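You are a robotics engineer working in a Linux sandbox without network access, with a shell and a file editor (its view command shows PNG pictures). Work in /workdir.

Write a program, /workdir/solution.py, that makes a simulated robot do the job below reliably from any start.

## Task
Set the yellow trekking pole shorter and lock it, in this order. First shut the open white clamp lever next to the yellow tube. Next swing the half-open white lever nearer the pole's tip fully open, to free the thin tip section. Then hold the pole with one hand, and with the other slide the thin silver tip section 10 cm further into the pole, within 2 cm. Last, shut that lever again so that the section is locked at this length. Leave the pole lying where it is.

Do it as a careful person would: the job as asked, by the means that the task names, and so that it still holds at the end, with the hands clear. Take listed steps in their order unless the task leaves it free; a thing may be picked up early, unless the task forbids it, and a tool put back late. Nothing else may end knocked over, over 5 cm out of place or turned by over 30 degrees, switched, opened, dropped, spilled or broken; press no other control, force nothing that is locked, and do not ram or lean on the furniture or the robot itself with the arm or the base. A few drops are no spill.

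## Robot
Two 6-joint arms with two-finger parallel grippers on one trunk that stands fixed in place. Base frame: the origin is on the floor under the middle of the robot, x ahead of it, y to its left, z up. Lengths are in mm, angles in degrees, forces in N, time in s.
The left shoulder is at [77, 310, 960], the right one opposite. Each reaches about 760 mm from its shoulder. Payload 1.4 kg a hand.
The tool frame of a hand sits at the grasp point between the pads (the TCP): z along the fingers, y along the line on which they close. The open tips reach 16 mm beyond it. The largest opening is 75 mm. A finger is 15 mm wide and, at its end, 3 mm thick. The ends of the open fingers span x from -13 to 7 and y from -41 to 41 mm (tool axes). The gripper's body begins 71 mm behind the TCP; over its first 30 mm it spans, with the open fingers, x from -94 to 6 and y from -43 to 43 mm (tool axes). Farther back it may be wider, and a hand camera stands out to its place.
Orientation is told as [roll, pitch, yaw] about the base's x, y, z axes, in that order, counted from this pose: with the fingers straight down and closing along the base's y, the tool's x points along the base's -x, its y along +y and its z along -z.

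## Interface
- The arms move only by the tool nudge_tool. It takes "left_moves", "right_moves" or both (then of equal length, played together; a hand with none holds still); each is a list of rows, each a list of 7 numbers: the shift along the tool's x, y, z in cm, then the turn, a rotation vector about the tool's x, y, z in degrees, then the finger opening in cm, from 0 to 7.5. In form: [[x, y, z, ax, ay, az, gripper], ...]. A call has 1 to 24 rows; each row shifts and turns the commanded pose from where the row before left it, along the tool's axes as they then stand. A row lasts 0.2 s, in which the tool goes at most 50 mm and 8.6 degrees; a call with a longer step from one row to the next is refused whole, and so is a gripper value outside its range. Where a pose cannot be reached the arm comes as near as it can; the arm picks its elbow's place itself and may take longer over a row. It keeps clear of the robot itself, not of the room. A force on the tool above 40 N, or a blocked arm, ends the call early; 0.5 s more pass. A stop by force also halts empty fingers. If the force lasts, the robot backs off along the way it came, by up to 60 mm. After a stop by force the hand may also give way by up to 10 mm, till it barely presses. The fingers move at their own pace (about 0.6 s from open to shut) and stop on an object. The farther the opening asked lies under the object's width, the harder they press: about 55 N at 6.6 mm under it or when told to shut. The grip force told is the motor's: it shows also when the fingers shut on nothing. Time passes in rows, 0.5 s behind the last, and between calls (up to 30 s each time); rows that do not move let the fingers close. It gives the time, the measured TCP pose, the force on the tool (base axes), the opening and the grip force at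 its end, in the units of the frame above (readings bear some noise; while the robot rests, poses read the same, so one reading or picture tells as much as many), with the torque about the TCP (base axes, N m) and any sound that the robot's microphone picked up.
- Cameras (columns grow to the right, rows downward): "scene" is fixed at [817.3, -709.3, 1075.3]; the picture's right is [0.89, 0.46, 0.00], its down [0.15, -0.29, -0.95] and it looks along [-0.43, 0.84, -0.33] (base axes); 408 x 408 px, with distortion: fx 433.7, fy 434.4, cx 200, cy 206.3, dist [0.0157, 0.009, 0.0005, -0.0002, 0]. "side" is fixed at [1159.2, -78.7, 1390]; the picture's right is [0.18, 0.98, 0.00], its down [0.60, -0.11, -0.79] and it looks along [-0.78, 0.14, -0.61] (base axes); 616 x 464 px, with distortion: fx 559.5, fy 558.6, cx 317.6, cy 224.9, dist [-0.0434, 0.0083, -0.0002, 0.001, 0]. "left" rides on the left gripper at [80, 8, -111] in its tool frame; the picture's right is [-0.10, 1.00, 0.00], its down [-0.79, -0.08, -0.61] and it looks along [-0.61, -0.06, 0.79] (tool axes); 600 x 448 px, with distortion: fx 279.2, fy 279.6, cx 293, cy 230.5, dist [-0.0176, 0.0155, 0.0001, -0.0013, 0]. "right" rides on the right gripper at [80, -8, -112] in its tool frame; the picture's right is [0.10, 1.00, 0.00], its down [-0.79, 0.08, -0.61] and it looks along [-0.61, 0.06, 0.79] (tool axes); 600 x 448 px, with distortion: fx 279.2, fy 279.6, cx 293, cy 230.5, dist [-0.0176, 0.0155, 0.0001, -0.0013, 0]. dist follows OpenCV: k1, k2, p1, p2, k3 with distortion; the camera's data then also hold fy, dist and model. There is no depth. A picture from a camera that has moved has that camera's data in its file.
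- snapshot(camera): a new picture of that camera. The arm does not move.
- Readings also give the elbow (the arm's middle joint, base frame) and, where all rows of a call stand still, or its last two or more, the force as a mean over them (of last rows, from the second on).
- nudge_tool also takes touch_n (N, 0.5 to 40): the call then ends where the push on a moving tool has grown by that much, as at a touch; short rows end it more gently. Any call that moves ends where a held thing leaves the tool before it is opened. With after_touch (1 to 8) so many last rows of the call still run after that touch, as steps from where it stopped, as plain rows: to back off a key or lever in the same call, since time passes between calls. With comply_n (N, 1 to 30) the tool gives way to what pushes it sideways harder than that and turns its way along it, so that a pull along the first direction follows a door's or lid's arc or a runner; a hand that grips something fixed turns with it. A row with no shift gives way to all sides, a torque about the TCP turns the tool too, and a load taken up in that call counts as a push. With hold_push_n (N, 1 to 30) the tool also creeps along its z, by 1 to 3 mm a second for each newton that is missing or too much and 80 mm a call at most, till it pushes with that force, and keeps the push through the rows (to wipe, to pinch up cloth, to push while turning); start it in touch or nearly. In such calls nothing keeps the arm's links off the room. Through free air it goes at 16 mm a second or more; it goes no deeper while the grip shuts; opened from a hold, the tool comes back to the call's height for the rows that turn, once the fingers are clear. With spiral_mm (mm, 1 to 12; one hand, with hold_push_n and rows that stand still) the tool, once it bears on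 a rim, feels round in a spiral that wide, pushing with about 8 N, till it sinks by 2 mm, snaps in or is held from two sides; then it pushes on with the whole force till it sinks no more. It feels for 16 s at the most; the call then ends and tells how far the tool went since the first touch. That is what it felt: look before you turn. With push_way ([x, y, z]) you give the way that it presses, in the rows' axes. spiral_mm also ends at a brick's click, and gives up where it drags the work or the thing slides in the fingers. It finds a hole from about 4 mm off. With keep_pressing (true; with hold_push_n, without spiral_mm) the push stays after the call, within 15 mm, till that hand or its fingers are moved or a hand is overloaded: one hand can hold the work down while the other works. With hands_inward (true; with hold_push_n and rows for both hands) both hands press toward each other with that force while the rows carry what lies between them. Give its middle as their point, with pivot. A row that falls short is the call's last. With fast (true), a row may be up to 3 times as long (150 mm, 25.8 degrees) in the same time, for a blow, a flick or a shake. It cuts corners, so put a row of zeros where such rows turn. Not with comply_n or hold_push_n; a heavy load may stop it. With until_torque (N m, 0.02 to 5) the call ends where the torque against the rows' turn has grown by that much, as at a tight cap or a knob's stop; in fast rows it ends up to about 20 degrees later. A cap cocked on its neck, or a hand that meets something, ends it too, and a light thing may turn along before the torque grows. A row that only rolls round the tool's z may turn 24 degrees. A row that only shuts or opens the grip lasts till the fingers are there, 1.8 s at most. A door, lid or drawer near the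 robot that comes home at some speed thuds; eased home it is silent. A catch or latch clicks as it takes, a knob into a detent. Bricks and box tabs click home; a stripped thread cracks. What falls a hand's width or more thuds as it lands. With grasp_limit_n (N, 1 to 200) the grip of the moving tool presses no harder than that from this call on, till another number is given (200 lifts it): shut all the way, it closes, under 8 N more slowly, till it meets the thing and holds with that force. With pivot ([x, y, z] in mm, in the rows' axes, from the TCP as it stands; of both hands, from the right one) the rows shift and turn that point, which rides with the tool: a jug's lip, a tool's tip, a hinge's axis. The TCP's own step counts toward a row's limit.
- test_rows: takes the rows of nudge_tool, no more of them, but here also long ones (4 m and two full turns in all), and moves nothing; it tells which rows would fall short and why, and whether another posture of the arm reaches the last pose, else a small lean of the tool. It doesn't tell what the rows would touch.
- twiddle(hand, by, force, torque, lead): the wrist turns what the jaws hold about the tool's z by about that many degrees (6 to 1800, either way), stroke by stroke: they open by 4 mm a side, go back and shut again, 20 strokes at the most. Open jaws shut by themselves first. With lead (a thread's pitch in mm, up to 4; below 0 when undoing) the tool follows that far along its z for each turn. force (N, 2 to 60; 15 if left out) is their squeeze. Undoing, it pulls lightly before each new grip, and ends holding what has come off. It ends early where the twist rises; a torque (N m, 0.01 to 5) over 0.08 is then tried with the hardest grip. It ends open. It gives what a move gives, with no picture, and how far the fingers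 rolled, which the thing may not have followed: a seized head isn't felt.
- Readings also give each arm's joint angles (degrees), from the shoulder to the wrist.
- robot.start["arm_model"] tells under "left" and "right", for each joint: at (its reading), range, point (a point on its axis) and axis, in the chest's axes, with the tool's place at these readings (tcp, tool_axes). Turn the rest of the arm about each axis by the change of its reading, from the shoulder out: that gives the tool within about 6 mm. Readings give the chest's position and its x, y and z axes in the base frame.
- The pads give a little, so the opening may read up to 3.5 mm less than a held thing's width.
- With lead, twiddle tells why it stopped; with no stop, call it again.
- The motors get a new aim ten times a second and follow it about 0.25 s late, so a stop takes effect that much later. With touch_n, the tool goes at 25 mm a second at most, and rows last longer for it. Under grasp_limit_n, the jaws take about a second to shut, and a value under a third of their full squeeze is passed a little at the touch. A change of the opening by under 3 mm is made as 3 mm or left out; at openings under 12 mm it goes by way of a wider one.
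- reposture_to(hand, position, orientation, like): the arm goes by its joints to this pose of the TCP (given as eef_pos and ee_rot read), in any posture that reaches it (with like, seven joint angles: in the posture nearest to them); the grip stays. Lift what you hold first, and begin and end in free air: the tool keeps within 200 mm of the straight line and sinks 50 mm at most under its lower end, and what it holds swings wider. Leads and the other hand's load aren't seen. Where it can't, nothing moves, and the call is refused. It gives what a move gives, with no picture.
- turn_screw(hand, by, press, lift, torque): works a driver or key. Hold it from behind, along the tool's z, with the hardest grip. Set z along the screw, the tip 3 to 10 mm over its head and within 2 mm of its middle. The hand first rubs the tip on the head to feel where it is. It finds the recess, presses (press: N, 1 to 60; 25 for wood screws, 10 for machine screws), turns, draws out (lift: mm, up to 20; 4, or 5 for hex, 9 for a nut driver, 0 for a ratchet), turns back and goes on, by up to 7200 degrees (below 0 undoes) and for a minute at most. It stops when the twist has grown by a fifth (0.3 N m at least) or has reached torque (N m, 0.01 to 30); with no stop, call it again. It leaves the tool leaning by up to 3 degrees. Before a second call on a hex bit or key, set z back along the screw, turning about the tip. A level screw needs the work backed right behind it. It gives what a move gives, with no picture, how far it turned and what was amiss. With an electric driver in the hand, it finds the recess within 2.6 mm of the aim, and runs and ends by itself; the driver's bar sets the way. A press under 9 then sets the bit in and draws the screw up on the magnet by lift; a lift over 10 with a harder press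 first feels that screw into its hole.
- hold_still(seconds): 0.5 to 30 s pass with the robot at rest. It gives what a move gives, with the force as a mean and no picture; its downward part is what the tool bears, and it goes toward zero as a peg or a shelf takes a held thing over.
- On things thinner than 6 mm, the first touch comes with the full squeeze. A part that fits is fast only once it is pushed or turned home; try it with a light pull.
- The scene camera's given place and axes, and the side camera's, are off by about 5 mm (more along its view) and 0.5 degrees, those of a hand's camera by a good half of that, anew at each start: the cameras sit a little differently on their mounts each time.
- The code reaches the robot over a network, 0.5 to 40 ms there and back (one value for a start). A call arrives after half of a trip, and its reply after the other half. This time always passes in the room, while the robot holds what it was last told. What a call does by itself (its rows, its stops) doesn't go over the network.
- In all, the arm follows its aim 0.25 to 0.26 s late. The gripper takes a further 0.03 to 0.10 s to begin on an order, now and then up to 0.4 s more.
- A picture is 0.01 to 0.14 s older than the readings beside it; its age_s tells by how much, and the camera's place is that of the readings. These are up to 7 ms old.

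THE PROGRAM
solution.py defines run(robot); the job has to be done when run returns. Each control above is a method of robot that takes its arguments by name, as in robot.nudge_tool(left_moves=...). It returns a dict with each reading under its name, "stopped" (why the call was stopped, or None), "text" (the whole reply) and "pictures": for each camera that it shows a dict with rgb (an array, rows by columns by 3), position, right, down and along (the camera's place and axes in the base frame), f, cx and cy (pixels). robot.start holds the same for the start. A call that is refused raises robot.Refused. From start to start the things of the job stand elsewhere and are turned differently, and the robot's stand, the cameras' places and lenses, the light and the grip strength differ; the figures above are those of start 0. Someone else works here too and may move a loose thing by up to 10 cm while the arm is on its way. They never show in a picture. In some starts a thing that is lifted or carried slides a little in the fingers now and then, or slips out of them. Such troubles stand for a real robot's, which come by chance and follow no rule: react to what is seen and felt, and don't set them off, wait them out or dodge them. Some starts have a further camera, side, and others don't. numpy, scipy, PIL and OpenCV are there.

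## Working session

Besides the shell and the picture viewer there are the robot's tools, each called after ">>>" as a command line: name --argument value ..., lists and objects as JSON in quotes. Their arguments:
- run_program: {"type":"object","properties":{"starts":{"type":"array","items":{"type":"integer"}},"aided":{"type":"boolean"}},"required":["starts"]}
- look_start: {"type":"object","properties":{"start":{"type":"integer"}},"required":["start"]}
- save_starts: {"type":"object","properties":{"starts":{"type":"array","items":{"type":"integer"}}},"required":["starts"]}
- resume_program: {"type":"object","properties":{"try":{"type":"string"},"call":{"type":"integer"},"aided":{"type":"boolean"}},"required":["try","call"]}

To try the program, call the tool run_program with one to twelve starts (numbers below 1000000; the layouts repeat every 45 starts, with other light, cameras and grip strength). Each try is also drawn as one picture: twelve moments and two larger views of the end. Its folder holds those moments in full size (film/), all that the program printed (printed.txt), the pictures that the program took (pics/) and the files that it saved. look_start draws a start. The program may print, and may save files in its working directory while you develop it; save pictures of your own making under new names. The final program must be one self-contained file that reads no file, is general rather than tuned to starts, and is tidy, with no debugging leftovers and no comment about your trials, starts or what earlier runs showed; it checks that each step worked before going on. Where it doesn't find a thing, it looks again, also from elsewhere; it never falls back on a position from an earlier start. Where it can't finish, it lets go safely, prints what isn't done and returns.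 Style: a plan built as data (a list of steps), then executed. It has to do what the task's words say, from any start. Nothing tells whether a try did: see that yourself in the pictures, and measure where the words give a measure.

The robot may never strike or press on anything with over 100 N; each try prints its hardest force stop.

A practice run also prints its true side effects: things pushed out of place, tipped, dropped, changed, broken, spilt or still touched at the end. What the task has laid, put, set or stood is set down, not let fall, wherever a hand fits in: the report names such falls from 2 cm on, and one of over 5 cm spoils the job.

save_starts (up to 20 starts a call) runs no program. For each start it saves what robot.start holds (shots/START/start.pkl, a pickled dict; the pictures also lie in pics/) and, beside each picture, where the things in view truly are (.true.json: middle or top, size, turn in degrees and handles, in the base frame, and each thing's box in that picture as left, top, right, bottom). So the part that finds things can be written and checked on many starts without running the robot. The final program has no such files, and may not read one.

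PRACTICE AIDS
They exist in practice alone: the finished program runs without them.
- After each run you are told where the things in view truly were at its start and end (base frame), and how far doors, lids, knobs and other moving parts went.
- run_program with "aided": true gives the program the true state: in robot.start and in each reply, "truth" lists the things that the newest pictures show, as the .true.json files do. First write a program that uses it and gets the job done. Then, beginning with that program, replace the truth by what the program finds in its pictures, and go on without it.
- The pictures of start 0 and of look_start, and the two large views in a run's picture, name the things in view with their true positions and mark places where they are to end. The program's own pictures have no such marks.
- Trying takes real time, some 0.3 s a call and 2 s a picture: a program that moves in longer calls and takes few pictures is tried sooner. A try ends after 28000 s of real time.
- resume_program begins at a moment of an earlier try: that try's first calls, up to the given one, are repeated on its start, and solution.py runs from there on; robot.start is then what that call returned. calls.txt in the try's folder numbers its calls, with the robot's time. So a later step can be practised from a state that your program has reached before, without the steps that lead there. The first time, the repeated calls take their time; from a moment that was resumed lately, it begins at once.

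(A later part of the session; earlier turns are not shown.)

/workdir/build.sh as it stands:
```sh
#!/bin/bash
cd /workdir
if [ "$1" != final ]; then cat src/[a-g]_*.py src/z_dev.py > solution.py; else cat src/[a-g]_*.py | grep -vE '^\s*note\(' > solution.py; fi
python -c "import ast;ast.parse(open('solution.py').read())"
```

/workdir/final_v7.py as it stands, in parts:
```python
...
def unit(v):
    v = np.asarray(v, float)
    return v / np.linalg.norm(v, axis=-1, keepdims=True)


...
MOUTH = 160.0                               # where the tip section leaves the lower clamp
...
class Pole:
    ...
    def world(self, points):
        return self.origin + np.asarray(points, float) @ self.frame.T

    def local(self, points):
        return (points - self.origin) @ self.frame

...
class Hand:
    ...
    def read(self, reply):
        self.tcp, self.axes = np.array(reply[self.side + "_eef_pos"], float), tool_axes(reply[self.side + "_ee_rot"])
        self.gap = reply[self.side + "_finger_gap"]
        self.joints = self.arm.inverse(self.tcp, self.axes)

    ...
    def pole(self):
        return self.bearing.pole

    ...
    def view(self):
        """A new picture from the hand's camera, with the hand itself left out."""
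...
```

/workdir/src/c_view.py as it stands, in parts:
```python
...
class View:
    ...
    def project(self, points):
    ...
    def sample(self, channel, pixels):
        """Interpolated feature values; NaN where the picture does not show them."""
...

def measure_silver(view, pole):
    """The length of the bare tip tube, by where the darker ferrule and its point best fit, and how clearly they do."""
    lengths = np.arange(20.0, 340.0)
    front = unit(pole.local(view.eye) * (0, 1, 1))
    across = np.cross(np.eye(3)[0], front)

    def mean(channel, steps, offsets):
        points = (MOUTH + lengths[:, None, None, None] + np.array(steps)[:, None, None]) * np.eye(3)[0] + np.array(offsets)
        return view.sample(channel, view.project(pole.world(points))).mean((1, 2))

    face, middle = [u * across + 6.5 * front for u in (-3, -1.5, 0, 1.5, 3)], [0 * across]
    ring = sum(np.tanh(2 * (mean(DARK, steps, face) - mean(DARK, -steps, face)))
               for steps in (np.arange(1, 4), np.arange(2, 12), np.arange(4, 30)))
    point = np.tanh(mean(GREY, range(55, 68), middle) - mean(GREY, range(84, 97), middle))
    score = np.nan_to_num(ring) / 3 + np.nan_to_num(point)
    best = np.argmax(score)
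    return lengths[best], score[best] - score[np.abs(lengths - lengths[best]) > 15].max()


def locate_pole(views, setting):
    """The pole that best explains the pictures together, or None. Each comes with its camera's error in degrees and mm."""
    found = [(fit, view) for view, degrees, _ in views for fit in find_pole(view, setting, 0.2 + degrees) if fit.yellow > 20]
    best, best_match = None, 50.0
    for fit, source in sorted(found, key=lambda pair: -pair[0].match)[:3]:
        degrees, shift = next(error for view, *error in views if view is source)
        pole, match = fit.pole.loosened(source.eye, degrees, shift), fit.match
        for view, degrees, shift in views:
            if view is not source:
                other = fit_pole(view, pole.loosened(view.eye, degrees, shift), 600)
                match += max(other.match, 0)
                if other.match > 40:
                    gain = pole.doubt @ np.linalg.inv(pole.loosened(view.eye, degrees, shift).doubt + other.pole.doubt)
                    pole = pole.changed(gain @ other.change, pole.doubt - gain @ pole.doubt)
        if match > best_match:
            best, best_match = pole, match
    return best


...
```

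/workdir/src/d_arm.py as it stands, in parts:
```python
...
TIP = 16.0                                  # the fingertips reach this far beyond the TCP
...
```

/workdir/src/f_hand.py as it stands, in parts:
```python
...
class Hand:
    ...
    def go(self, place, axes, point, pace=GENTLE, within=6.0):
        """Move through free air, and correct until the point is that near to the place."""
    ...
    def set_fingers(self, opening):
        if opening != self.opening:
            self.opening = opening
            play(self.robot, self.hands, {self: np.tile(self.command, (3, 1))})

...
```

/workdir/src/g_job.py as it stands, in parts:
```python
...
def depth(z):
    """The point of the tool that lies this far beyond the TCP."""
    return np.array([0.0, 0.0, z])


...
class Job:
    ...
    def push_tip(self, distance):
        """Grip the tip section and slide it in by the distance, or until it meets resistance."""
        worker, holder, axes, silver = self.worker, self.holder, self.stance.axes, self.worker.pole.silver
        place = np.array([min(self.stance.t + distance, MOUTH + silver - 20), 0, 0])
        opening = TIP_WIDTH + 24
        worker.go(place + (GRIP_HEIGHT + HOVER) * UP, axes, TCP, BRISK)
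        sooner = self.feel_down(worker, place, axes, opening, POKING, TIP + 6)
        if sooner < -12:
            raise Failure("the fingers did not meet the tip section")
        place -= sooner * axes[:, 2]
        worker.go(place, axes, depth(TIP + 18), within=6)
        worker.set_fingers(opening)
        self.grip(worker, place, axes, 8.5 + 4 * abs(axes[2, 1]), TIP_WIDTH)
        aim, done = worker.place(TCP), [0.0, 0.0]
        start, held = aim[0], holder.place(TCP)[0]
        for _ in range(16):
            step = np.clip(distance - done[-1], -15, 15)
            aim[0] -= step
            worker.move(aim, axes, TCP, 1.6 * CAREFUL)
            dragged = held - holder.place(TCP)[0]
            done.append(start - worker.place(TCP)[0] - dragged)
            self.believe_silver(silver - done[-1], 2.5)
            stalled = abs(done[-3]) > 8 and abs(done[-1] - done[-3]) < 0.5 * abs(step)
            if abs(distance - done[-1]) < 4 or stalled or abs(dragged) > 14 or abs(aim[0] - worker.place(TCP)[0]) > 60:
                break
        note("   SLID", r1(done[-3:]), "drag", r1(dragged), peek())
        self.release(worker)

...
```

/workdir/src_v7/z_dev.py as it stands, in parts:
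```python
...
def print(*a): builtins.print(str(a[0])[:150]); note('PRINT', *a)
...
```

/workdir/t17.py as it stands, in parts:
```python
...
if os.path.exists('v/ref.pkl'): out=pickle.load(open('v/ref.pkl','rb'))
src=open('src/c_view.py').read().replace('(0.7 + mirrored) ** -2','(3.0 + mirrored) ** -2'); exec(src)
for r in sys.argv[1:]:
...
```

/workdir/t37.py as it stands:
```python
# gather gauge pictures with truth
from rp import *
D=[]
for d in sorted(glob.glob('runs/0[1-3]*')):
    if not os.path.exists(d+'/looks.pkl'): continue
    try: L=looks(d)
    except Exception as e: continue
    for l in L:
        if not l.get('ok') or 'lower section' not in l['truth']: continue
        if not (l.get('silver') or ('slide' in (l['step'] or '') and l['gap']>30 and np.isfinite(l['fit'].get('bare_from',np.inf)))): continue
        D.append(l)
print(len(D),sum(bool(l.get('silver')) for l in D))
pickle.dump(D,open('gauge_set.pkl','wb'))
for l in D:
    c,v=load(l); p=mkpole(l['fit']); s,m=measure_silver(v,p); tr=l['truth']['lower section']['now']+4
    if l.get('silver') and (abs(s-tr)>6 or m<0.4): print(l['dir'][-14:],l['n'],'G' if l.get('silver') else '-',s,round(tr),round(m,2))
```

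View /workdir/v/m1.png

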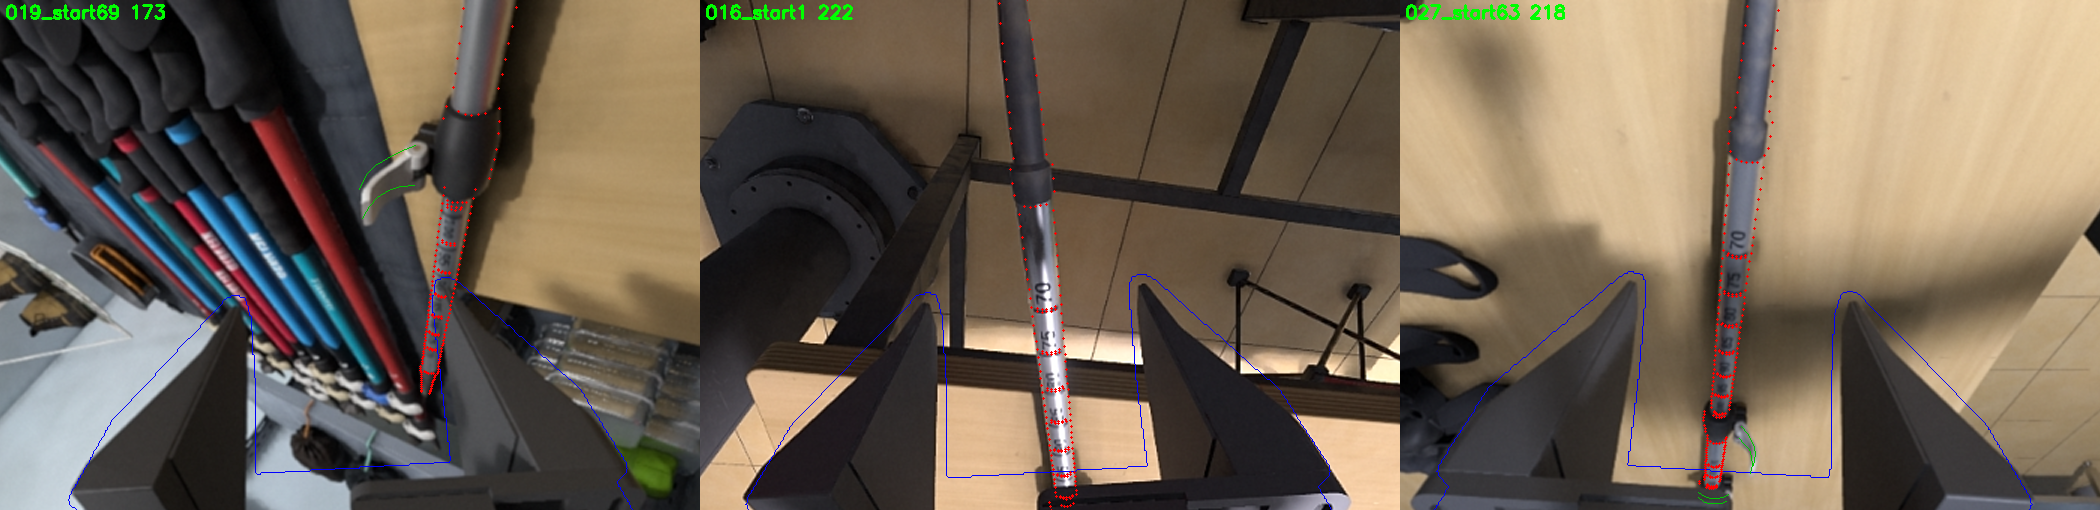

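```bash
cd /workdir && export OMP_NUM_THREADS=1 && python - <<'E'
s=open('src/c_view.py').read()
i=s.index('def measure_silver'); j=s.index('def locate_pole')
new='''def measure_silver(view, pole):
    """The length of the bare tip tube, by where the darker, tapering ferrule best fits, and how clearly it does."""
    lengths = np.arange(20.0, 340.0)
    along, front = np.eye(3)[0], unit(pole.local(view.eye) * (0, 1, 1))
    across = np.cross(along, front)
    x, y = unit(view.project(pole.world((MOUTH + 100) * along)) - view.project(pole.world(MOUTH * along)))

    def mean(channel, steps, offsets):
        points = (MOUTH + lengths[:, None, None, None] + np.array(steps)[:, None, None]) * along + np.array(offsets)
        return view.sample(channel, view.project(pole.world(points))).mean((1, 2))

    def outline(steps, radius):
        sides = [-radius * across, radius * across]
        return (y * y - x * x) * mean(GRAIN[0], steps, sides) - 2 * x * y * mean(GRAIN[1], steps, sides)

    face, middle = [u * across + 6.5 * front for u in (-3, -1.5, 0, 1.5, 3)], [0 * across]
    darkening = [np.tanh(2 * (mean(DARK, steps, face) - mean(DARK, -steps, face)))
                 for steps in (np.arange(1, 4), np.arange(2, 12), np.arange(4, 30))]
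    point = np.tanh(mean(GREY, range(55, 68), middle) - mean(GREY, range(84, 97), middle))
    taper = [outline(range(-30, 0, 2), 7.0), outline(range(2, 14, 2), 8.0), -outline(range(46, 68, 2), 7.5)]
    score = np.nansum([*darkening, point, *taper], 0) / 3
    best = np.argmax(score)
    return lengths[best], score[best] - score[np.abs(lengths - lengths[best]) > 15].max()


'''
open('src/c_view.py','w').write(s[:i]+new+s[j:])
E
python t37.py; cat runs/032_start190/printed.txt; grep -n -i -B4 -A3 "left the" runs/032_start190/calls.txt | cut -c1-260 | head -60; sed -n 782,970p final_v7.py
```

```text
257 115
ns/019_start69 173 G 263.0 214 0.74
ns/019_start69 205 G 207.0 214 0.68
ns/019_start69 274 G 209.0 217 0.57
ns/020_start62 164 G 120.0 106 0.56
ns/020_start70 229 G 197.0 204 0.7
ns/025_start91 179 G 120.0 112 0.31
ns/027_start63 218 G 202.0 204 0.27
s/029_start155 260 G 207.0 204 0.33
s/029_start155 262 G 194.0 204 0.35
s/029_start155 299 G 106.0 105 0.4
s/029_start161 127 G 202.0 204 0.38
s/033_start193 142 G 179.0 104 0.04
Could not slide the tip section in: stopped in row 5 (right hand): the held thing left the tool; the commanded pose is now the measured one
Could not slide the tip section in: stopped in row 4 (right hand): the held thing left the tool; the commanded pose is now the measured one
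The pole is set shorter and locked.


def play(robot, hands, paths):
    """Lead each hand's command along its path of joint angles, all together, and take the new readings."""
    length = max(len(path) for path in paths.values())
    paths = {hand: np.pad(path, ((0, length - len(path)), (0, 0)), "edge") for hand, path in paths.items()}
    for first in range(0, length, 24):
        pieces = {hand: path[first:first + 24] for hand, path in paths.items()}
        reply = robot.nudge_tool(**{hand.side + "_moves": hand.rows_along(piece) for hand, piece in pieces.items()})
        for hand in hands:
            hand.read(reply)
        if reply["stopped"]:
            for hand in hands:
                hand.forget_command()
            raise Failure(reply["stopped"])
        if "out of reach" in reply["text"]:
            for hand in paths:
                hand.forget_command()
            return
        for hand, piece in pieces.items():
            hand.command = piece[-1]


class Hand:
    """One arm. Its joints are soft, so the command leads them by friction and sag, and by any push that is wanted."""

    def __init__(self, robot, side, hands):
        self.robot, self.side, self.hands = robot, side, hands
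        start = robot.start
        self.arm = Arm(start["arm_model"][side], np.array(start["chest position"]), np.array(start["chest axes"]))
        self.read(start)
        self.forget_command()
        self.opening = self.gap
        self.bearing = self.last_look = None
        self.camera_offset, self.offset_quality = np.zeros(3), 0.3

    def read(self, reply):
        self.tcp, self.axes = np.array(reply[self.side + "_eef_pos"], float), tool_axes(reply[self.side + "_ee_rot"])
        self.gap = reply[self.side + "_finger_gap"]
        self.joints = self.arm.inverse(self.tcp, self.axes)

    def forget_command(self):
        self.command, self.lead, self.heading = self.joints, np.zeros(6), np.zeros(6)

    def learn_lead(self):
        """In free air, what the joints fall short of their command is sag and friction."""
        self.lead = self.command - self.joints

    @property
    def pole(self):
        return self.bearing.pole

    @property
    def stance_axes(self):
        return self.pole.frame.T @ turn(self.bearing.skew) @ self.axes

    def place(self, point):
        """Where a point of the tool is, in pole coordinates."""
        return self.pole.local(self.tcp) + self.stance_axes @ point

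    def joints_for(self, place, axes, point):
        return self.arm.inverse(*self.bearing.pose(np.array(place, float), axes, point), least_bend=17.0)

    def trunk_gap(self, place, axes, point):
        return self.arm.trunk_gap(self.arm.balls(self.joints_for(place, axes, point)))

    def rows_along(self, path):
        tcp, axes, _, _ = self.arm.forward(np.vstack([self.command, path]))
        back = axes[:-1].transpose(0, 2, 1)
        shifts = (back @ np.diff(tcp, axis=0)[..., None])[..., 0]
        return np.column_stack([shifts / 10, rotvec(back @ axes[1:]), np.full(len(path), self.opening / 10)]).tolist()

    def path_through(self, aims, pace):
        """The commands that take the joints to each aim in turn. Friction is taken up first, and a quick move eases out."""
        command, pieces = self.command, []
        for aim in aims:
            change = np.clip((aim + self.lead - command) / 0.3, -1, 1)
            turnabout = np.abs(change) * (np.sign(change) - self.heading)
            self.heading, self.lead = self.heading + turnabout, self.lead + JOINT_FRICTION * turnabout
            start = command + JOINT_FRICTION * turnabout
            command = np.clip(aim + self.lead, self.arm.limits[:, 0] + 0.5, self.arm.limits[:, 1] - 0.5)
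            rows = self.arm.rows_between(start, command, pace)
            eased = pace >= GENTLE and len(aims) == 1
            left = np.linspace(1, 0, max(2 * rows, 4) + 1) ** 2 if eased else np.linspace(1, 0, rows + 1)
            pieces.append(command + np.outer(left if turnabout.any() else left[1:], start - command))
        return np.vstack(pieces)

    def drive(self, aims, pace):
        play(self.robot, self.hands, {self: self.path_through(aims, pace)})

    def move(self, place, axes, point, pace=GENTLE):
        """Move a point of the tool to a place in pole coordinates without correcting, as where something may be touched."""
        self.drive([self.joints_for(place, axes, point)], pace)

    def go(self, place, axes, point, pace=GENTLE, within=6.0):
        """Move through free air, and correct until the point is that near to the place."""
        miss = np.inf
        for _ in range(5):
            self.move(place, axes, point, pace)
            before, miss = miss, self.place(point) - place
            if np.linalg.norm(miss) > within + 12 and np.linalg.norm(miss - before) < 6:
                break
            self.learn_lead()
            if np.linalg.norm(miss) < within:
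                break
        if np.linalg.norm(miss) > within + 12:
            raise Failure(f"the {self.side} hand is kept from its place")

    def trace(self, places, axes, point):
        """Lead a point on from the first place through the others, against light resistance, making up for sideways drift."""
        places, drift = np.array(places, float), np.zeros(3)
        for place, way in zip(places[1:], unit(np.diff(places, axis=0))):
            self.move(place - drift, axes, point, CAREFUL)
            miss = self.place(point) - place
            drift += 0.7 * (miss - way * (miss @ way))

    def feel(self, place, axes, point, distance):
        """Move the tool along its fingers, from having the point at the place, until it is held back. Gives how far it got.

        A pole that overhangs the table tips rather than stopping the hand; then it lifts the other one.
        """
        way, other = axes[:, 2], next(hand for hand in self.hands if hand is not self)
        lags, other_tcp = [], other.tcp
        for length in np.arange(CAREFUL, distance, CAREFUL):
            self.move(place + length * way, axes, point, CAREFUL)
            lags.append(length - (self.place(point) - place) @ way)
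            stalled = len(lags) > 3 and lags[-1] > 10 and lags[-1] - lags[-3] > 5.5
            if stalled or np.linalg.norm(other.tcp - other_tcp) > 0.9:
                return length - lags[-1]
        raise Failure(f"the {self.side} hand felt nothing under it")

    def press(self, place, axes, point, forces):
        """Push with each force (t, s, h) in turn on what a point of the tool touches at the place."""
        touching = self.joints_for(place, axes, point)
        self.drive([touching + self.arm.deflection(touching, self.pole.frame @ force) for force in forces], BRISK)

    def give(self):
        """How many mm the arm gives for each newton that it bears down."""
        return np.linalg.norm(self.arm.forward(self.joints + self.arm.deflection(self.joints, -UP))[0] - self.tcp)

    def set_fingers(self, opening):
        if opening != self.opening:
            self.opening = opening
            play(self.robot, self.hands, {self: np.tile(self.command, (3, 1))})

    def view(self):
        """A new picture from the hand's camera, with the hand itself left out."""
        view = View(self.robot.snapshot(camera=self.side)["pictures"][self.side])
        offset, quality = camera_offset(view, self.tcp, self.axes, self.gap)
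        if quality > self.offset_quality and self.gap > 30:
            self.camera_offset, self.offset_quality = offset, quality
        view.eye = view.eye + self.axes @ self.camera_offset
        for body in [(FINGER + (0, self.gap / 2, 0)) * (1, side, 1) for side in (-1, 1)] + [PALM]:
            view.hide(self.tcp + body @ self.axes.T, 4)
        return view

    def look(self, shift):
        """Correct the bearing from a new picture; the pole may have shifted that much.

        Gives the picture and the pole in it, or None if the pole does not fit it.
        """
        if self.last_look is not None:
            moved = np.linalg.norm(self.tcp - self.last_look[0])
            turned = np.linalg.norm(rotvec(self.axes @ self.last_look[1].T))
            self.bearing.loosen(self.tcp, 0.3 + 0.1 * shift, shift + 0.025 * moved + min(0.1 * turned, 8),
                                0.4 + 0.004 * moved + min(0.04 * turned, 3), 1.5)
        self.last_look = self.tcp, self.axes
        view = self.view()
        loose = copy(self.bearing)
        loose.loosen(self.tcp, 4.0, 20.0, 0.5)
        fit, loose_fit = (fit_pole(view, bearing.expected(self.tcp)[0]) for bearing in (self.bearing, loose))
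        bearing, fit = (loose, loose_fit) if loose_fit.match > 1.2 * fit.match + 5 else (self.bearing, fit)
        if fit.share < (0.35 if fit.match > 5 else 0.65):
            return None
        self.bearing = bearing
        self.bearing.update(self.tcp, fit)
        return view, fit.pole


# ---------------------------------------------------------------- the job

ATTEMPTS = 5
HOLD_DOWN = 18.0                            # N with which the pole is held on the table
LONGEST_GIVE = 85.0                         # an arm that rests farther than this from its command counts as blocked
SHUTTING_FORCES = (22.0, 19.0)              # N on the upper and the lower lever
LAID_OVER = 50.0                            # from this angle down a lever can be pressed from above
LOOKOUTS = [(250, 240, 1020), (370, 330, 1010), (300, 150, 990), (240, 420, 980)]      # the left hand's; the right mirrors it
```

```bash
cd /workdir && export OMP_NUM_THREADS=1 && ls runs/032_start190 runs/032_start190/pics | head -90 | tr '\n' ' '; echo; awk '{print substr($0,1,170)}' runs/032_start190/calls.txt | sed -n '88,200p'
```

```text
runs/032_start190: calls.txt film film.png pics printed.txt solution.py  runs/032_start190/pics: 000_left.json 000_left.png 000_right.json 000_right.png 000_scene.json 000_scene.png 000_side.json 000_side.png 001_scene.json 001_scene.png 002_side.json 002_side.png 003_left.json 003_left.png 004_right.json 004_right.png 008_left.json 008_left.png 011_left.json 011_left.png 014_left.json 014_left.png 030_right.json 030_right.png 033_right.json 033_right.png 038_right.json 038_right.png 051_right.json 051_right.png 056_right.json 056_right.png 059_right.json 059_right.png 064_right.json 064_right.png 070_right.json 070_right.png 082_right.json 082_right.png 087_right.json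 087_right.png 089_right.json 089_right.png 094_right.json 094_right.png 106_right.json 106_right.png 110_right.json 110_right.png 112_right.json 112_right.png 115_right.json 115_right.png 117_right.json 117_right.png 120_right.json 120_right.png 144_scene.json 144_scene.png 145_side.json 145_side.png 146_left.json 146_left.png 147_right.json 147_right.png 151_left.json 151_left.png 153_left.json 153_left.png 156_left.json 156_left.png 173_right.json 173_right.png 176_right.json 176_right.png 178_right.json 178_right.png 180_right.json 180_right.png 182_right.json 
88 176.9 s snapshot
89 180.5 s nudge_tool
90 180.5 s snapshot
91 183.9 s nudge_tool
92 183.9 s snapshot
93 187.2 s nudge_tool
94 187.2 s snapshot
95 189.8 s nudge_tool
96 191.3 s nudge_tool
97 191.3 s snapshot
98 194.2 s nudge_tool
99 195.7 s nudge_tool
100 196.8 s nudge_tool
101 197.9 s nudge_tool
102 199.0 s nudge_tool
103 200.1 s nudge_tool
104 201.2 s nudge_tool
105 202.4 s nudge_tool
106 203.5 s nudge_tool
107 205.1 s nudge_tool
108 206.6 s nudge_tool
109 209.3 s nudge_tool
110 210.8 s nudge_tool
111 212.4 s nudge_tool
112 213.7 s nudge_tool
113 215.6 s nudge_tool
114 217.9 s nudge_tool
115 219.2 s nudge_tool
116 224.6 s nudge_tool
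117 226.9 s nudge_tool
118 226.9 s snapshot
119 226.9 s snapshot
120 226.9 s snapshot
121 227.0 s snapshot
122 250.1 s nudge_tool
123 252.4 s nudge_tool
124 252.4 s snapshot
125 255.8 s nudge_tool
126 255.8 s snapshot
127 258.9 s nudge_tool
128 261.2 s nudge_tool
129 261.2 s snapshot
130 264.2 s nudge_tool
131 265.7 s nudge_tool
132 266.6 s nudge_tool
133 267.7 s nudge_tool
134 268.8 s nudge_tool
135 269.9 s nudge_tool
136 271.1 s nudge_tool
137 272.6 s nudge_tool
138 273.7 s nudge_tool
139 274.8 s nudge_tool
140 276.1 s nudge_tool
141 281.5 s nudge_tool
142 287.4 s nudge_tool
143 290.9 s nudge_tool
144 291.0 s snapshot
145 296.3 s nudge_tool
146 296.3 s snapshot
147 301.3 s nudge_tool
148 301.3 s snapshot
149 304.3 s nudge_tool
150 304.3 s snapshot
151 307.4 s nudge_tool
152 307.4 s snapshot
153 310.3 s nudge_tool
154 311.8 s nudge_tool
155 311.8 s snapshot
156 314.6 s nudge_tool
157 316.1 s nudge_tool
158 317.0 s nudge_tool
159 317.9 s nudge_tool
160 318.9 s nudge_tool
161 319.8 s nudge_tool
162 320.7 s nudge_tool
163 321.6 s nudge_tool
164 322.5 s nudge_tool
165 324.0 s nudge_tool
166 325.5 s nudge_tool
167 328.2 s nudge_tool
168 329.8 s nudge_tool
169 331.3 s nudge_tool
170 332.6 s nudge_tool
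171 334.5 s nudge_tool
172 336.8 s nudge_tool
173 338.4 s nudge_tool
174 343.7 s nudge_tool
175 348.4 s nudge_tool
176 348.4 s snapshot
177 348.4 s snapshot
178 348.5 s snapshot
179 348.5 s snapshot
180 370.8 s nudge_tool
181 373.2 s nudge_tool
182 373.2 s snapshot
183 376.6 s nudge_tool
184 376.6 s snapshot
185 379.4 s nudge_tool
186 381.4 s nudge_tool
187 381.4 s snapshot
188 384.4 s nudge_tool
189 385.5 s nudge_tool
190 386.6 s nudge_tool
191 387.8 s nudge_tool
192 388.9 s nudge_tool
193 390.0 s nudge_tool
194 391.9 s nudge_tool
195 393.0 s nudge_tool
196 394.1 s nudge_tool
197 395.6 s nudge_tool
198 400.9 s nudge_tool
199 406.8 s nudge_tool
200 410.3 s nudge_tool
```

```bash
cd /workdir && export OMP_NUM_THREADS=1 && ls runs/032_start190/film | tr '\n' ' '; ls runs/032_start190/pics/*.png | wc -l; head -3 runs/032_start190/calls.txt; ls runs/032_start190/pics/*.png | sed 's/.*\///' | tr '\n' ' '
```

```text
00_0s.png 01_36s.png 02_65s.png 03_94s.png 04_119s.png 05_151s.png 06_194s.png 07_250s.png 08_315s.png 09_414s.png 10_511s.png 11_607s.png 70
1 0.1 s snapshot
2 0.1 s snapshot
3 0.1 s snapshot
000_left.png 000_right.png 000_scene.png 000_side.png 001_scene.png 002_side.png 003_left.png 004_right.png 008_left.png 011_left.png 014_left.png 030_right.png 033_right.png 038_right.png 051_right.png 056_right.png 059_right.png 064_right.png 070_right.png 082_right.png 087_right.png 089_right.png 094_right.png 106_right.png 110_right.png 112_right.png 115_right.png 117_right.png 120_right.png 144_scene.png 145_side.png 146_left.png 147_right.png 151_left.png 153_left.png 156_left.png 173_right.png 176_right.png 178_right.png 180_right.png 182_right.png 185_right.png 208_scene.png 209_side.png 210_left.png 211_right.png 215_left.png 217_left.png 220_left.png 235_right.png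 238_right.png 240_right.png 242_right.png 245_right.png 277_right.png 282_right.png 284_right.png 289_right.png 298_right.png 302_right.png 304_right.png 309_right.png 314_right.png 322_right.png 327_right.png 332_right.png 340_right.png 345_right.png 350_right.png 359_right.png 
```

View /workdir/runs/032_start190/film.png

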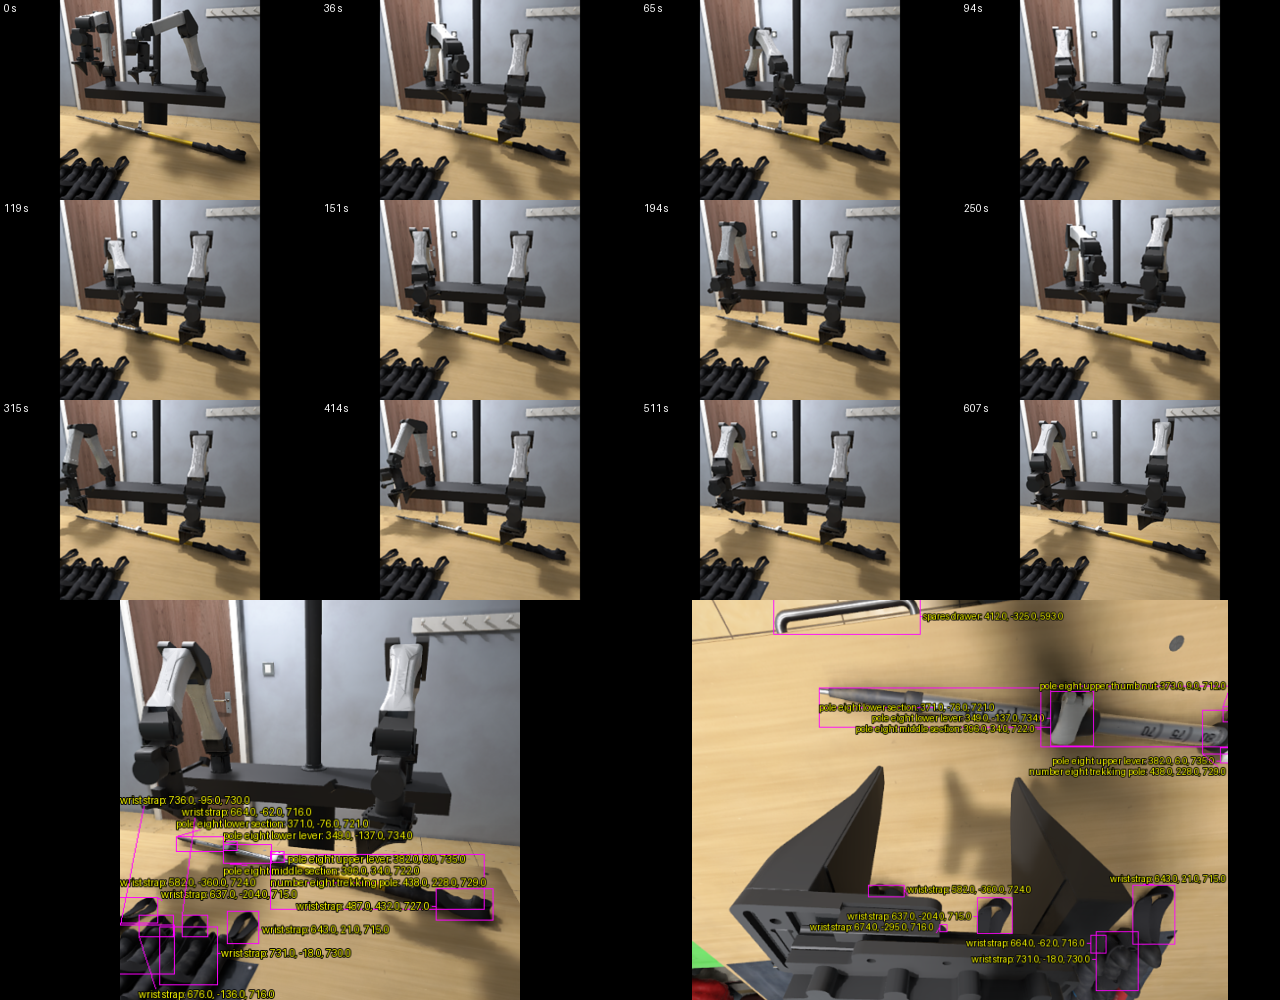

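```bash
cd /workdir && cat > solution.py <<'E'
def run(robot):
    s=robot.start
    print(s['text'][:330].replace('\n',' | '))
    for k in ('right_eef_pos','right_ee_rot','right_finger_gap','right_grip_force','right_force','left_finger_gap'): print(k,s.get(k))
    for c in ('right','side','scene'): r=robot.snapshot(camera=c)
    print([(t['name'][-14:],t.get('now')) for t in r.get('truth',[]) if 'eight' in t['name']])
E
```

```text
(no output)
```

>>> resume_program --try "032_start190" --call 112 --aided true

```text
start 190: the program ran to its end; ended at 214 s after 3 calls; force stops 0; side effects: none; picture: runs/034_start190/film.png
truly, at the start (base frame, mm): pole eight upper lever middle [373.0, 9.0, 742.0], turned to 110.0 degrees (shut 0.0, open 110.0); pole eight lower lever middle [346.0, -136.0, 742.0], turned to 60.0 degrees (shut 0.0, open 110.0); number eight trekking pole middle [443.0, 227.0, 729.0], turned -103.0 degrees; pole eight lower section middle [350.0, -176.0, 721.0], slid to 200.0 (shut 0.0, open 330.0); pole eight middle section middle [399.0, 34.0, 722.0], slid to 100.0 (shut 0.0, open 340.0); wrist strap middle [582.0, -360.0, 724.0]; spares drawer middle [412.0, -325.0, 593.0], slid to 0.0 (shut 0.0, open 300.0); tool drawer middle [412.0, 212.0, 593.0], slid to 0.0 (shut 0.0, open 300.0); wrist strap middle [643.0, 21.0, 715.0]; wrist strap middle [637.0, -204.0, 715.0]
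truly, at the end (base frame, mm): pole eight upper lever middle [384.0, 6.0, 735.0], turned to -0.0 degrees (shut 0.0, open 110.0); pole eight lower lever middle [338.0, -134.0, 742.0], turned to 110.0 degrees (shut 0.0, open 110.0); number eight trekking pole middle [441.0, 227.0, 729.0], turned -103.0 degrees; pole eight lower section middle [349.0, -176.0, 721.0], slid to 200.0 (shut 0.0, open 330.0); tool drawer middle [412.0, 212.0, 593.0], slid to 0.0 (shut 0.0, open 300.0); pole eight middle section middle [398.0, 34.0, 722.0], slid to 100.0 (shut 0.0, open 340.0); wrist strap middle [491.0, 431.0, 727.0]; pole eight lower thumb nut middle [342.0, -134.0, 711.0], turned to 360.0 degrees (shut 0.0, open 540.0); pole eight upper thumb nut middle [376.0, 9.0, 712.0], turned to 360.0 degrees (shut 0.0, open 540.0); spares drawer middle [412.0, -325.0, 593.0], slid to 0.0 (shut 0.0, open 300.0); wrist strap middle [582.0, -360.0, 724.0]; wrist strap middle [643.0, 21.0, 715.0]; wrist strap middle [637.0, -204.0, 715.0]; wrist strap middle [664.0, -62.0, 716.0]; wrist strap middle [731.0, -18.0, 730.0]; wrist strap middle [676.0, -136.0, 716.0]
truly, parts that move: pole eight upper lever turns from 0 (shut) to 110 (open) degrees: 110 at the start, -0 to 110 on the way, -0 at the end; pole eight lower lever turns from 0 (shut) to 110 (open) degrees: 60 at the start, 59.9 to 110 on the way, 110 at the end; pole eight lower section slides from 0 (shut) to 330 (open) mm: 200 at the start, 200 to 200 on the way, 200 at the end; pole eight middle section slides from 0 (shut) to 340 (open) mm: 100 at the start, 100 to 100 on the way, 100 at the end; spares drawer slides from 0 (shut) to 300 (open) mm: 0 at the start, 0 to 0 on the way, 0 at the end; tool drawer slides from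 0 (shut) to 300 (open) mm: 0 at the start, 0 to 0 on the way, 0 at the end; pole eight lower thumb nut turns from 0 (shut) to 540 (open) degrees: 360 at the start, 360 to 360 on the way, 360 at the end; pole eight upper thumb nut turns from 0 (shut) to 540 (open) degrees: 360 at the start, 360 to 360 on the way, 360 at the end
clock: 213.7 | left_eef_pos: [443.4, 226.2, 723.4] | left_ee_rot: [1.0, -2.0, 75.2] | left_force: [2.3, 1.0, -0.1] | left_mean force: [2.97, 0.05, -0.45] | left_wrist_torque: [-0.05, 0.04, 0.0] | left_finger_gap: 41.6 | left_grip_force: 0.0 | left_joint angles: [5.5, 47.6, 0.0, 99.4, 33.7, 92.2, 80.7] | left_elbow: [274.0, 279.8, 1138.1] | right_ee
right_eef_pos [315.9, -326.3, 816.8]
right_ee_rot [2.8, -6.7, 71.6]
right_finger_gap 74.6
right_grip_force 0.2
right_force [-0.1, 0.6, -1.2]
left_finger_gap 41.6
[('ht upper lever', -0.0), ('ht lower lever', 110.0), (' trekking pole', None), (' lower section', 200.0), ('middle section', 100.0), ('ower thumb nut', 360.0), ('pper thumb nut', 360.0)]
```

>>> resume_program --try "032_start190" --call 113 --aided true

```text
start 190: the program ran to its end; ended at 216 s after 3 calls; force stops 0; side effects: none; picture: runs/035_start190/film.png
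truly, at the start (base frame, mm): pole eight upper lever middle [373.0, 9.0, 742.0], turned to 110.0 degrees (shut 0.0, open 110.0); pole eight lower lever middle [346.0, -136.0, 742.0], turned to 60.0 degrees (shut 0.0, open 110.0); number eight trekking pole middle [443.0, 227.0, 729.0], turned -103.0 degrees; pole eight lower section middle [350.0, -176.0, 721.0], slid to 200.0 (shut 0.0, open 330.0); pole eight middle section middle [399.0, 34.0, 722.0], slid to 100.0 (shut 0.0, open 340.0); wrist strap middle [582.0, -360.0, 724.0]; spares drawer middle [412.0, -325.0, 593.0], slid to 0.0 (shut 0.0, open 300.0); tool drawer middle [412.0, 212.0, 593.0], slid to 0.0 (shut 0.0, open 300.0); wrist strap middle [643.0, 21.0, 715.0]; wrist strap middle [637.0, -204.0, 715.0]
truly, at the end (base frame, mm): pole eight upper lever middle [384.0, 6.0, 735.0], turned to -0.0 degrees (shut 0.0, open 110.0); pole eight lower lever middle [338.0, -134.0, 742.0], turned to 110.0 degrees (shut 0.0, open 110.0); number eight trekking pole middle [441.0, 227.0, 729.0], turned -103.0 degrees; pole eight lower section middle [349.0, -176.0, 721.0], slid to 200.0 (shut 0.0, open 330.0); tool drawer middle [412.0, 212.0, 593.0], slid to 0.0 (shut 0.0, open 300.0); pole eight middle section middle [398.0, 34.0, 722.0], slid to 100.0 (shut 0.0, open 340.0); wrist strap middle [491.0, 431.0, 727.0]; pole eight lower thumb nut middle [342.0, -134.0, 711.0], turned to 360.0 degrees (shut 0.0, open 540.0); spares drawer middle [412.0, -325.0, 593.0], slid to 0.0 (shut 0.0, open 300.0); wrist strap middle [582.0, -360.0, 724.0]; wrist strap middle [643.0, 21.0, 715.0]; wrist strap middle [637.0, -204.0, 715.0]; wrist strap middle [664.0, -62.0, 716.0]; wrist strap middle [731.0, -18.0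, 730.0]; wrist strap middle [676.0, -136.0, 716.0]; wrist strap middle [736.0, -95.0, 730.0]
truly, parts that move: pole eight upper lever turns from 0 (shut) to 110 (open) degrees: 110 at the start, -0 to 110 on the way, -0 at the end; pole eight lower lever turns from 0 (shut) to 110 (open) degrees: 60 at the start, 60 to 110 on the way, 110 at the end; pole eight lower section slides from 0 (shut) to 330 (open) mm: 200 at the start, 200 to 200 on the way, 200 at the end; pole eight middle section slides from 0 (shut) to 340 (open) mm: 100 at the start, 100 to 100 on the way, 100 at the end; spares drawer slides from 0 (shut) to 300 (open) mm: 0 at the start, 0 to 0 on the way, 0 at the end; tool drawer slides from 0 (shut) to 300 (open) mm: 0 at the start, 0 to 0 on the way, 0 at the end; pole eight lower thumb nut turns from 0 (shut) to 540 (open) degrees: 360 at the start, 360 to 360 on the way, 360 at the end; pole eight upper thumb nut turns from 0 (shut) to 540 (open) degrees: 360 at the start, 360 to 360 on the way, 360 at the end
clock: 215.6 | left_eef_pos: [442.8, 226.2, 751.9] | left_ee_rot: [1.4, -1.9, 75.2] | left_force: [1.0, 1.2, -2.0] | left_wrist_torque: [0.0, -0.03, -0.02] | left_finger_gap: 41.6 | left_grip_force: 0.1 | left_joint angles: [5.5, 43.7, 0.0, 98.6, 38.8, 92.1, 80.7] | left_elbow: [261.9, 281.1, 1151.0] | right_eef_pos: [316.0, -326.6, 817.0] | right_
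right_eef_pos [316.0, -326.6, 817.0]
right_ee_rot [2.8, -6.7, 71.6]
right_finger_gap 74.6
right_grip_force 0.0
right_force [0.2, 0.3, -1.8]
left_finger_gap 41.6
[('ht upper lever', -0.0), ('ht lower lever', 110.0), (' trekking pole', None), (' lower section', 200.0), ('middle section', 100.0), ('ower thumb nut', 360.0)]
```

```bash
cd /workdir && cp final_v7.py solution.py; ls -d runs/03[4-9]*; ls runs/03[4-9]*/pics
```

```text
runs/034_start190
runs/035_start190
runs/034_start190/pics:
139_right.json
139_right.png
140_side.json
140_side.png
141_scene.json
141_scene.png

runs/035_start190/pics:
141_right.json
141_right.png
142_side.json
142_side.png
143_scene.json
143_scene.png
```

```bash
cd /workdir && cat > solution.py <<'E'
def run(robot):
    s=robot.start
    print(s['stopped'])
    for k in ('right_eef_pos','right_ee_rot','right_finger_gap','right_grip_force','right_force','left_finger_gap'): print(k,s.get(k))
    for c in ('right',): r=robot.snapshot(camera=c)
E
```

```text
(no output)
```

>>> resume_program --try "032_start190" --call 104

```text
start 190: the program ran to its end; ended at 201 s after 1 calls; force stops 0; side effects: pole is still touched; pole low is still touched; picture: runs/036_start190/film.png
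truly, at the start (base frame, mm): pole eight upper lever middle [373.0, 9.0, 742.0], turned to 110.0 degrees (shut 0.0, open 110.0); pole eight lower lever middle [346.0, -136.0, 742.0], turned to 60.0 degrees (shut 0.0, open 110.0); number eight trekking pole middle [443.0, 227.0, 729.0], turned -103.0 degrees; pole eight lower section middle [350.0, -176.0, 721.0], slid to 200.0 (shut 0.0, open 330.0); pole eight middle section middle [399.0, 34.0, 722.0], slid to 100.0 (shut 0.0, open 340.0); wrist strap middle [582.0, -360.0, 724.0]; spares drawer middle [412.0, -325.0, 593.0], slid to 0.0 (shut 0.0, open 300.0); tool drawer middle [412.0, 212.0, 593.0], slid to 0.0 (shut 0.0, open 300.0); wrist strap middle [643.0, 21.0, 715.0]; wrist strap middle [637.0, -204.0, 715.0]
truly, at the end (base frame, mm): pole eight upper lever middle [384.0, 6.0, 735.0], turned to -0.0 degrees (shut 0.0, open 110.0); pole eight lower lever middle [338.0, -134.0, 741.0], turned to 110.0 degrees (shut 0.0, open 110.0); number eight trekking pole middle [442.0, 227.0, 729.0], turned -103.0 degrees; pole eight lower section middle [350.0, -176.0, 721.0], slid to 200.0 (shut 0.0, open 330.0); tool drawer middle [412.0, 212.0, 593.0], slid to 0.0 (shut 0.0, open 300.0); spares drawer middle [412.0, -325.0, 593.0], slid to 0.0 (shut 0.0, open 300.0); pole eight middle section middle [399.0, 34.0, 722.0], slid to 100.0 (shut 0.0, open 340.0); wrist strap middle [492.0, 431.0, 727.0]; wrist strap middle [582.0, -360.0, 724.0]; wrist strap middle [643.0, 21.0, 715.0]; wrist strap middle [637.0, -204.0, 715.0]; wrist strap middle [664.0, -62.0, 716.0]; wrist strap middle [731.0, -18.0, 730.0]; wrist strap middle [676.0, -136.0, 716.0]; wrist strap middle [736.0, -95.0, 730.0]; number twelve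 trekking pole middle [768.0, -473.0, 731.0], turned -31.0 degrees
truly, parts that move: pole eight upper lever turns from 0 (shut) to 110 (open) degrees: 110 at the start, -0 to 110 on the way, -0 at the end; pole eight lower lever turns from 0 (shut) to 110 (open) degrees: 60 at the start, 59.9 to 110 on the way, 110 at the end; pole eight lower section slides from 0 (shut) to 330 (open) mm: 200 at the start, 200 to 200 on the way, 200 at the end; pole eight middle section slides from 0 (shut) to 340 (open) mm: 100 at the start, 100 to 100 on the way, 100 at the end; spares drawer slides from 0 (shut) to 300 (open) mm: 0 at the start, 0 to 0 on the way, 0 at the end; tool drawer slides from 0 (shut) to 300 (open) mm: 0 at the start, 0 to 0 on the way, 0 at the end
None
right_eef_pos [311.3, -322.6, 740.1]
right_ee_rot [3.8, -6.7, 71.4]
right_finger_gap 8.3
right_grip_force 1.2
right_force [-1.8, -0.9, 5.4]
left_finger_gap 17.6
```

>>> resume_program --try "032_start190" --call 106

```text
start 190: the program ran to its end; ended at 203 s after 1 calls; force stops 0; side effects: pole is still touched; pole low is still touched; picture: runs/037_start190/film.png
truly, at the start (base frame, mm): pole eight upper lever middle [373.0, 9.0, 742.0], turned to 110.0 degrees (shut 0.0, open 110.0); pole eight lower lever middle [346.0, -136.0, 742.0], turned to 60.0 degrees (shut 0.0, open 110.0); number eight trekking pole middle [443.0, 227.0, 729.0], turned -103.0 degrees; pole eight lower section middle [350.0, -176.0, 721.0], slid to 200.0 (shut 0.0, open 330.0); pole eight middle section middle [399.0, 34.0, 722.0], slid to 100.0 (shut 0.0, open 340.0); wrist strap middle [582.0, -360.0, 724.0]; spares drawer middle [412.0, -325.0, 593.0], slid to 0.0 (shut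 0.0, open 300.0); tool drawer middle [412.0, 212.0, 593.0], slid to 0.0 (shut 0.0, open 300.0); wrist strap middle [643.0, 21.0, 715.0]; wrist strap middle [637.0, -204.0, 715.0]
truly, at the end (base frame, mm): pole eight upper lever middle [384.0, 6.0, 735.0], turned to -0.0 degrees (shut 0.0, open 110.0); pole eight lower lever middle [338.0, -134.0, 741.0], turned to 110.0 degrees (shut 0.0, open 110.0); number eight trekking pole middle [442.0, 227.0, 729.0], turned -103.0 degrees; pole eight lower section middle [350.0, -176.0, 721.0], slid to 200.0 (shut 0.0, open 330.0); spares drawer middle [412.0, -325.0, 593.0], slid to 0.0 (shut 0.0, open 300.0); pole eight middle section middle [399.0, 34.0, 722.0], slid to 100.0 (shut 0.0, open 340.0); wrist strap middle [492.0, 431.0, 727.0]; wrist strap middle [582.0, -360.0, 724.0]; wrist strap middle [643.0, 21.0, 715.0]; wrist strap middle [637.0, -204.0, 715.0]; wrist strap middle [664.0, -62.0, 716.0]; wrist strap middle [731.0, -18.0, 730.0]; wrist strap middle [676.0, -136.0, 716.0]; wrist strap middle [736.0, -95.0, 730.0]
truly, parts that move: pole eight upper lever turns from 0 (shut) to 110 (open) degrees: 110 at the start, -0 to 110 on the way, -0 at the end; pole eight lower lever turns from 0 (shut) to 110 (open) degrees: 60 at the start, 60 to 110 on the way, 110 at the end; pole eight lower section slides from 0 (shut) to 330 (open) mm: 200 at the start, 200 to 200 on the way, 200 at the end; pole eight middle section slides from 0 (shut) to 340 (open) mm: 100 at the start, 100 to 100 on the way, 100 at the end; spares drawer slides from 0 (shut) to 300 (open) mm: 0 at the start, 0 to 0 on the way, 0 at the end; tool drawer slides from 0 (shut) to 300 (open) mm: 0 at the start, 0 to 0 on the way, 0 at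 the end
None
right_eef_pos [311.2, -322.7, 739.1]
right_ee_rot [3.7, -6.2, 71.1]
right_finger_gap 9.0
right_grip_force 3.8
right_force [-4.1, 0.1, 16.7]
left_finger_gap 17.6
```

```bash
cd /workdir && cp final_v7.py solution.py; grep -n "^POKING\|POKING =" solution.py; python - <<'E'
import cv2,glob,numpy as np
ims=[cv2.imread('runs/032_start190/pics/120_right.png')]+[cv2.imread(sorted(glob.glob(f'runs/{r}_start190/pics/*right.png'))[-1]) for r in ('036','037')]
cv2.imwrite('v/m1.png',np.hstack(ims))
E
```

```text
755:WIDE, POKING = 75.0, 8.0                    # finger openings
```

View /workdir/v/m1.png

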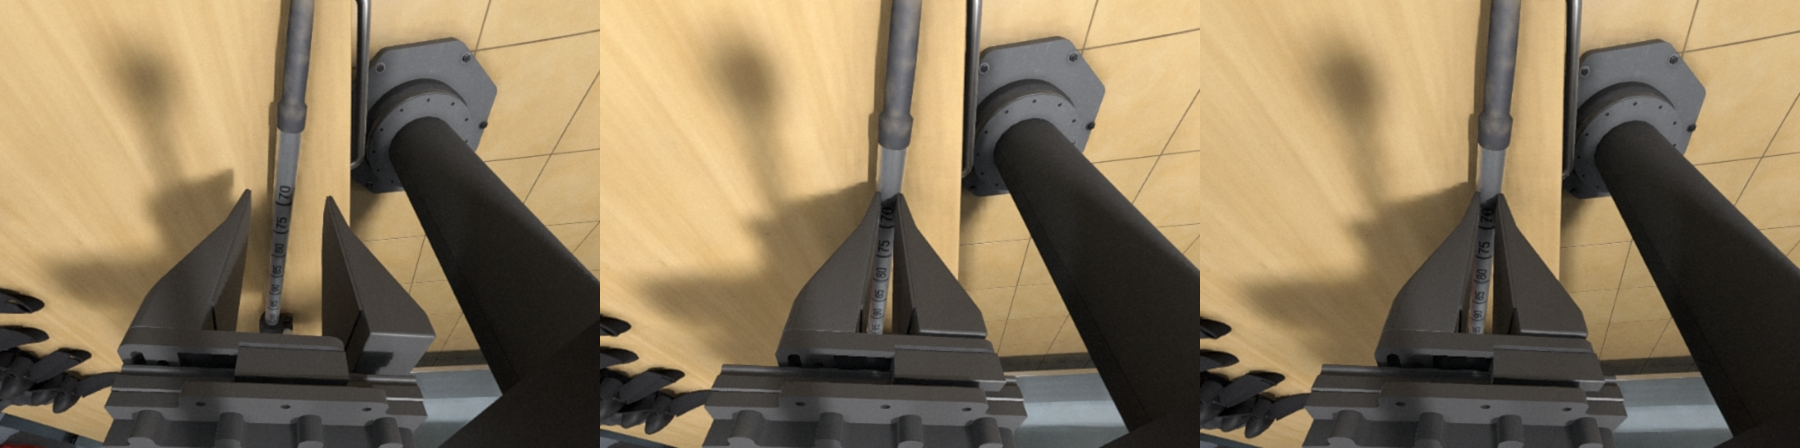

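```bash
cd /workdir && python - <<'E'
s=open('src/g_job.py').read()
old='''        worker.go(place, axes, depth(TIP + 18), within=6)
        worker.set_fingers(opening)
'''
new='''        worker.opening = opening
        worker.go(place, axes, depth(TIP + 18), within=6)
'''
assert old in s
open('src/g_job.py','w').write(s.replace(old,new))
E
./build.sh && grep -n "^PEEK\|^NOSIDE" solution.py
```

```text
1378:PEEK = False
1423:NOSIDE = False; FAULTS = []
```

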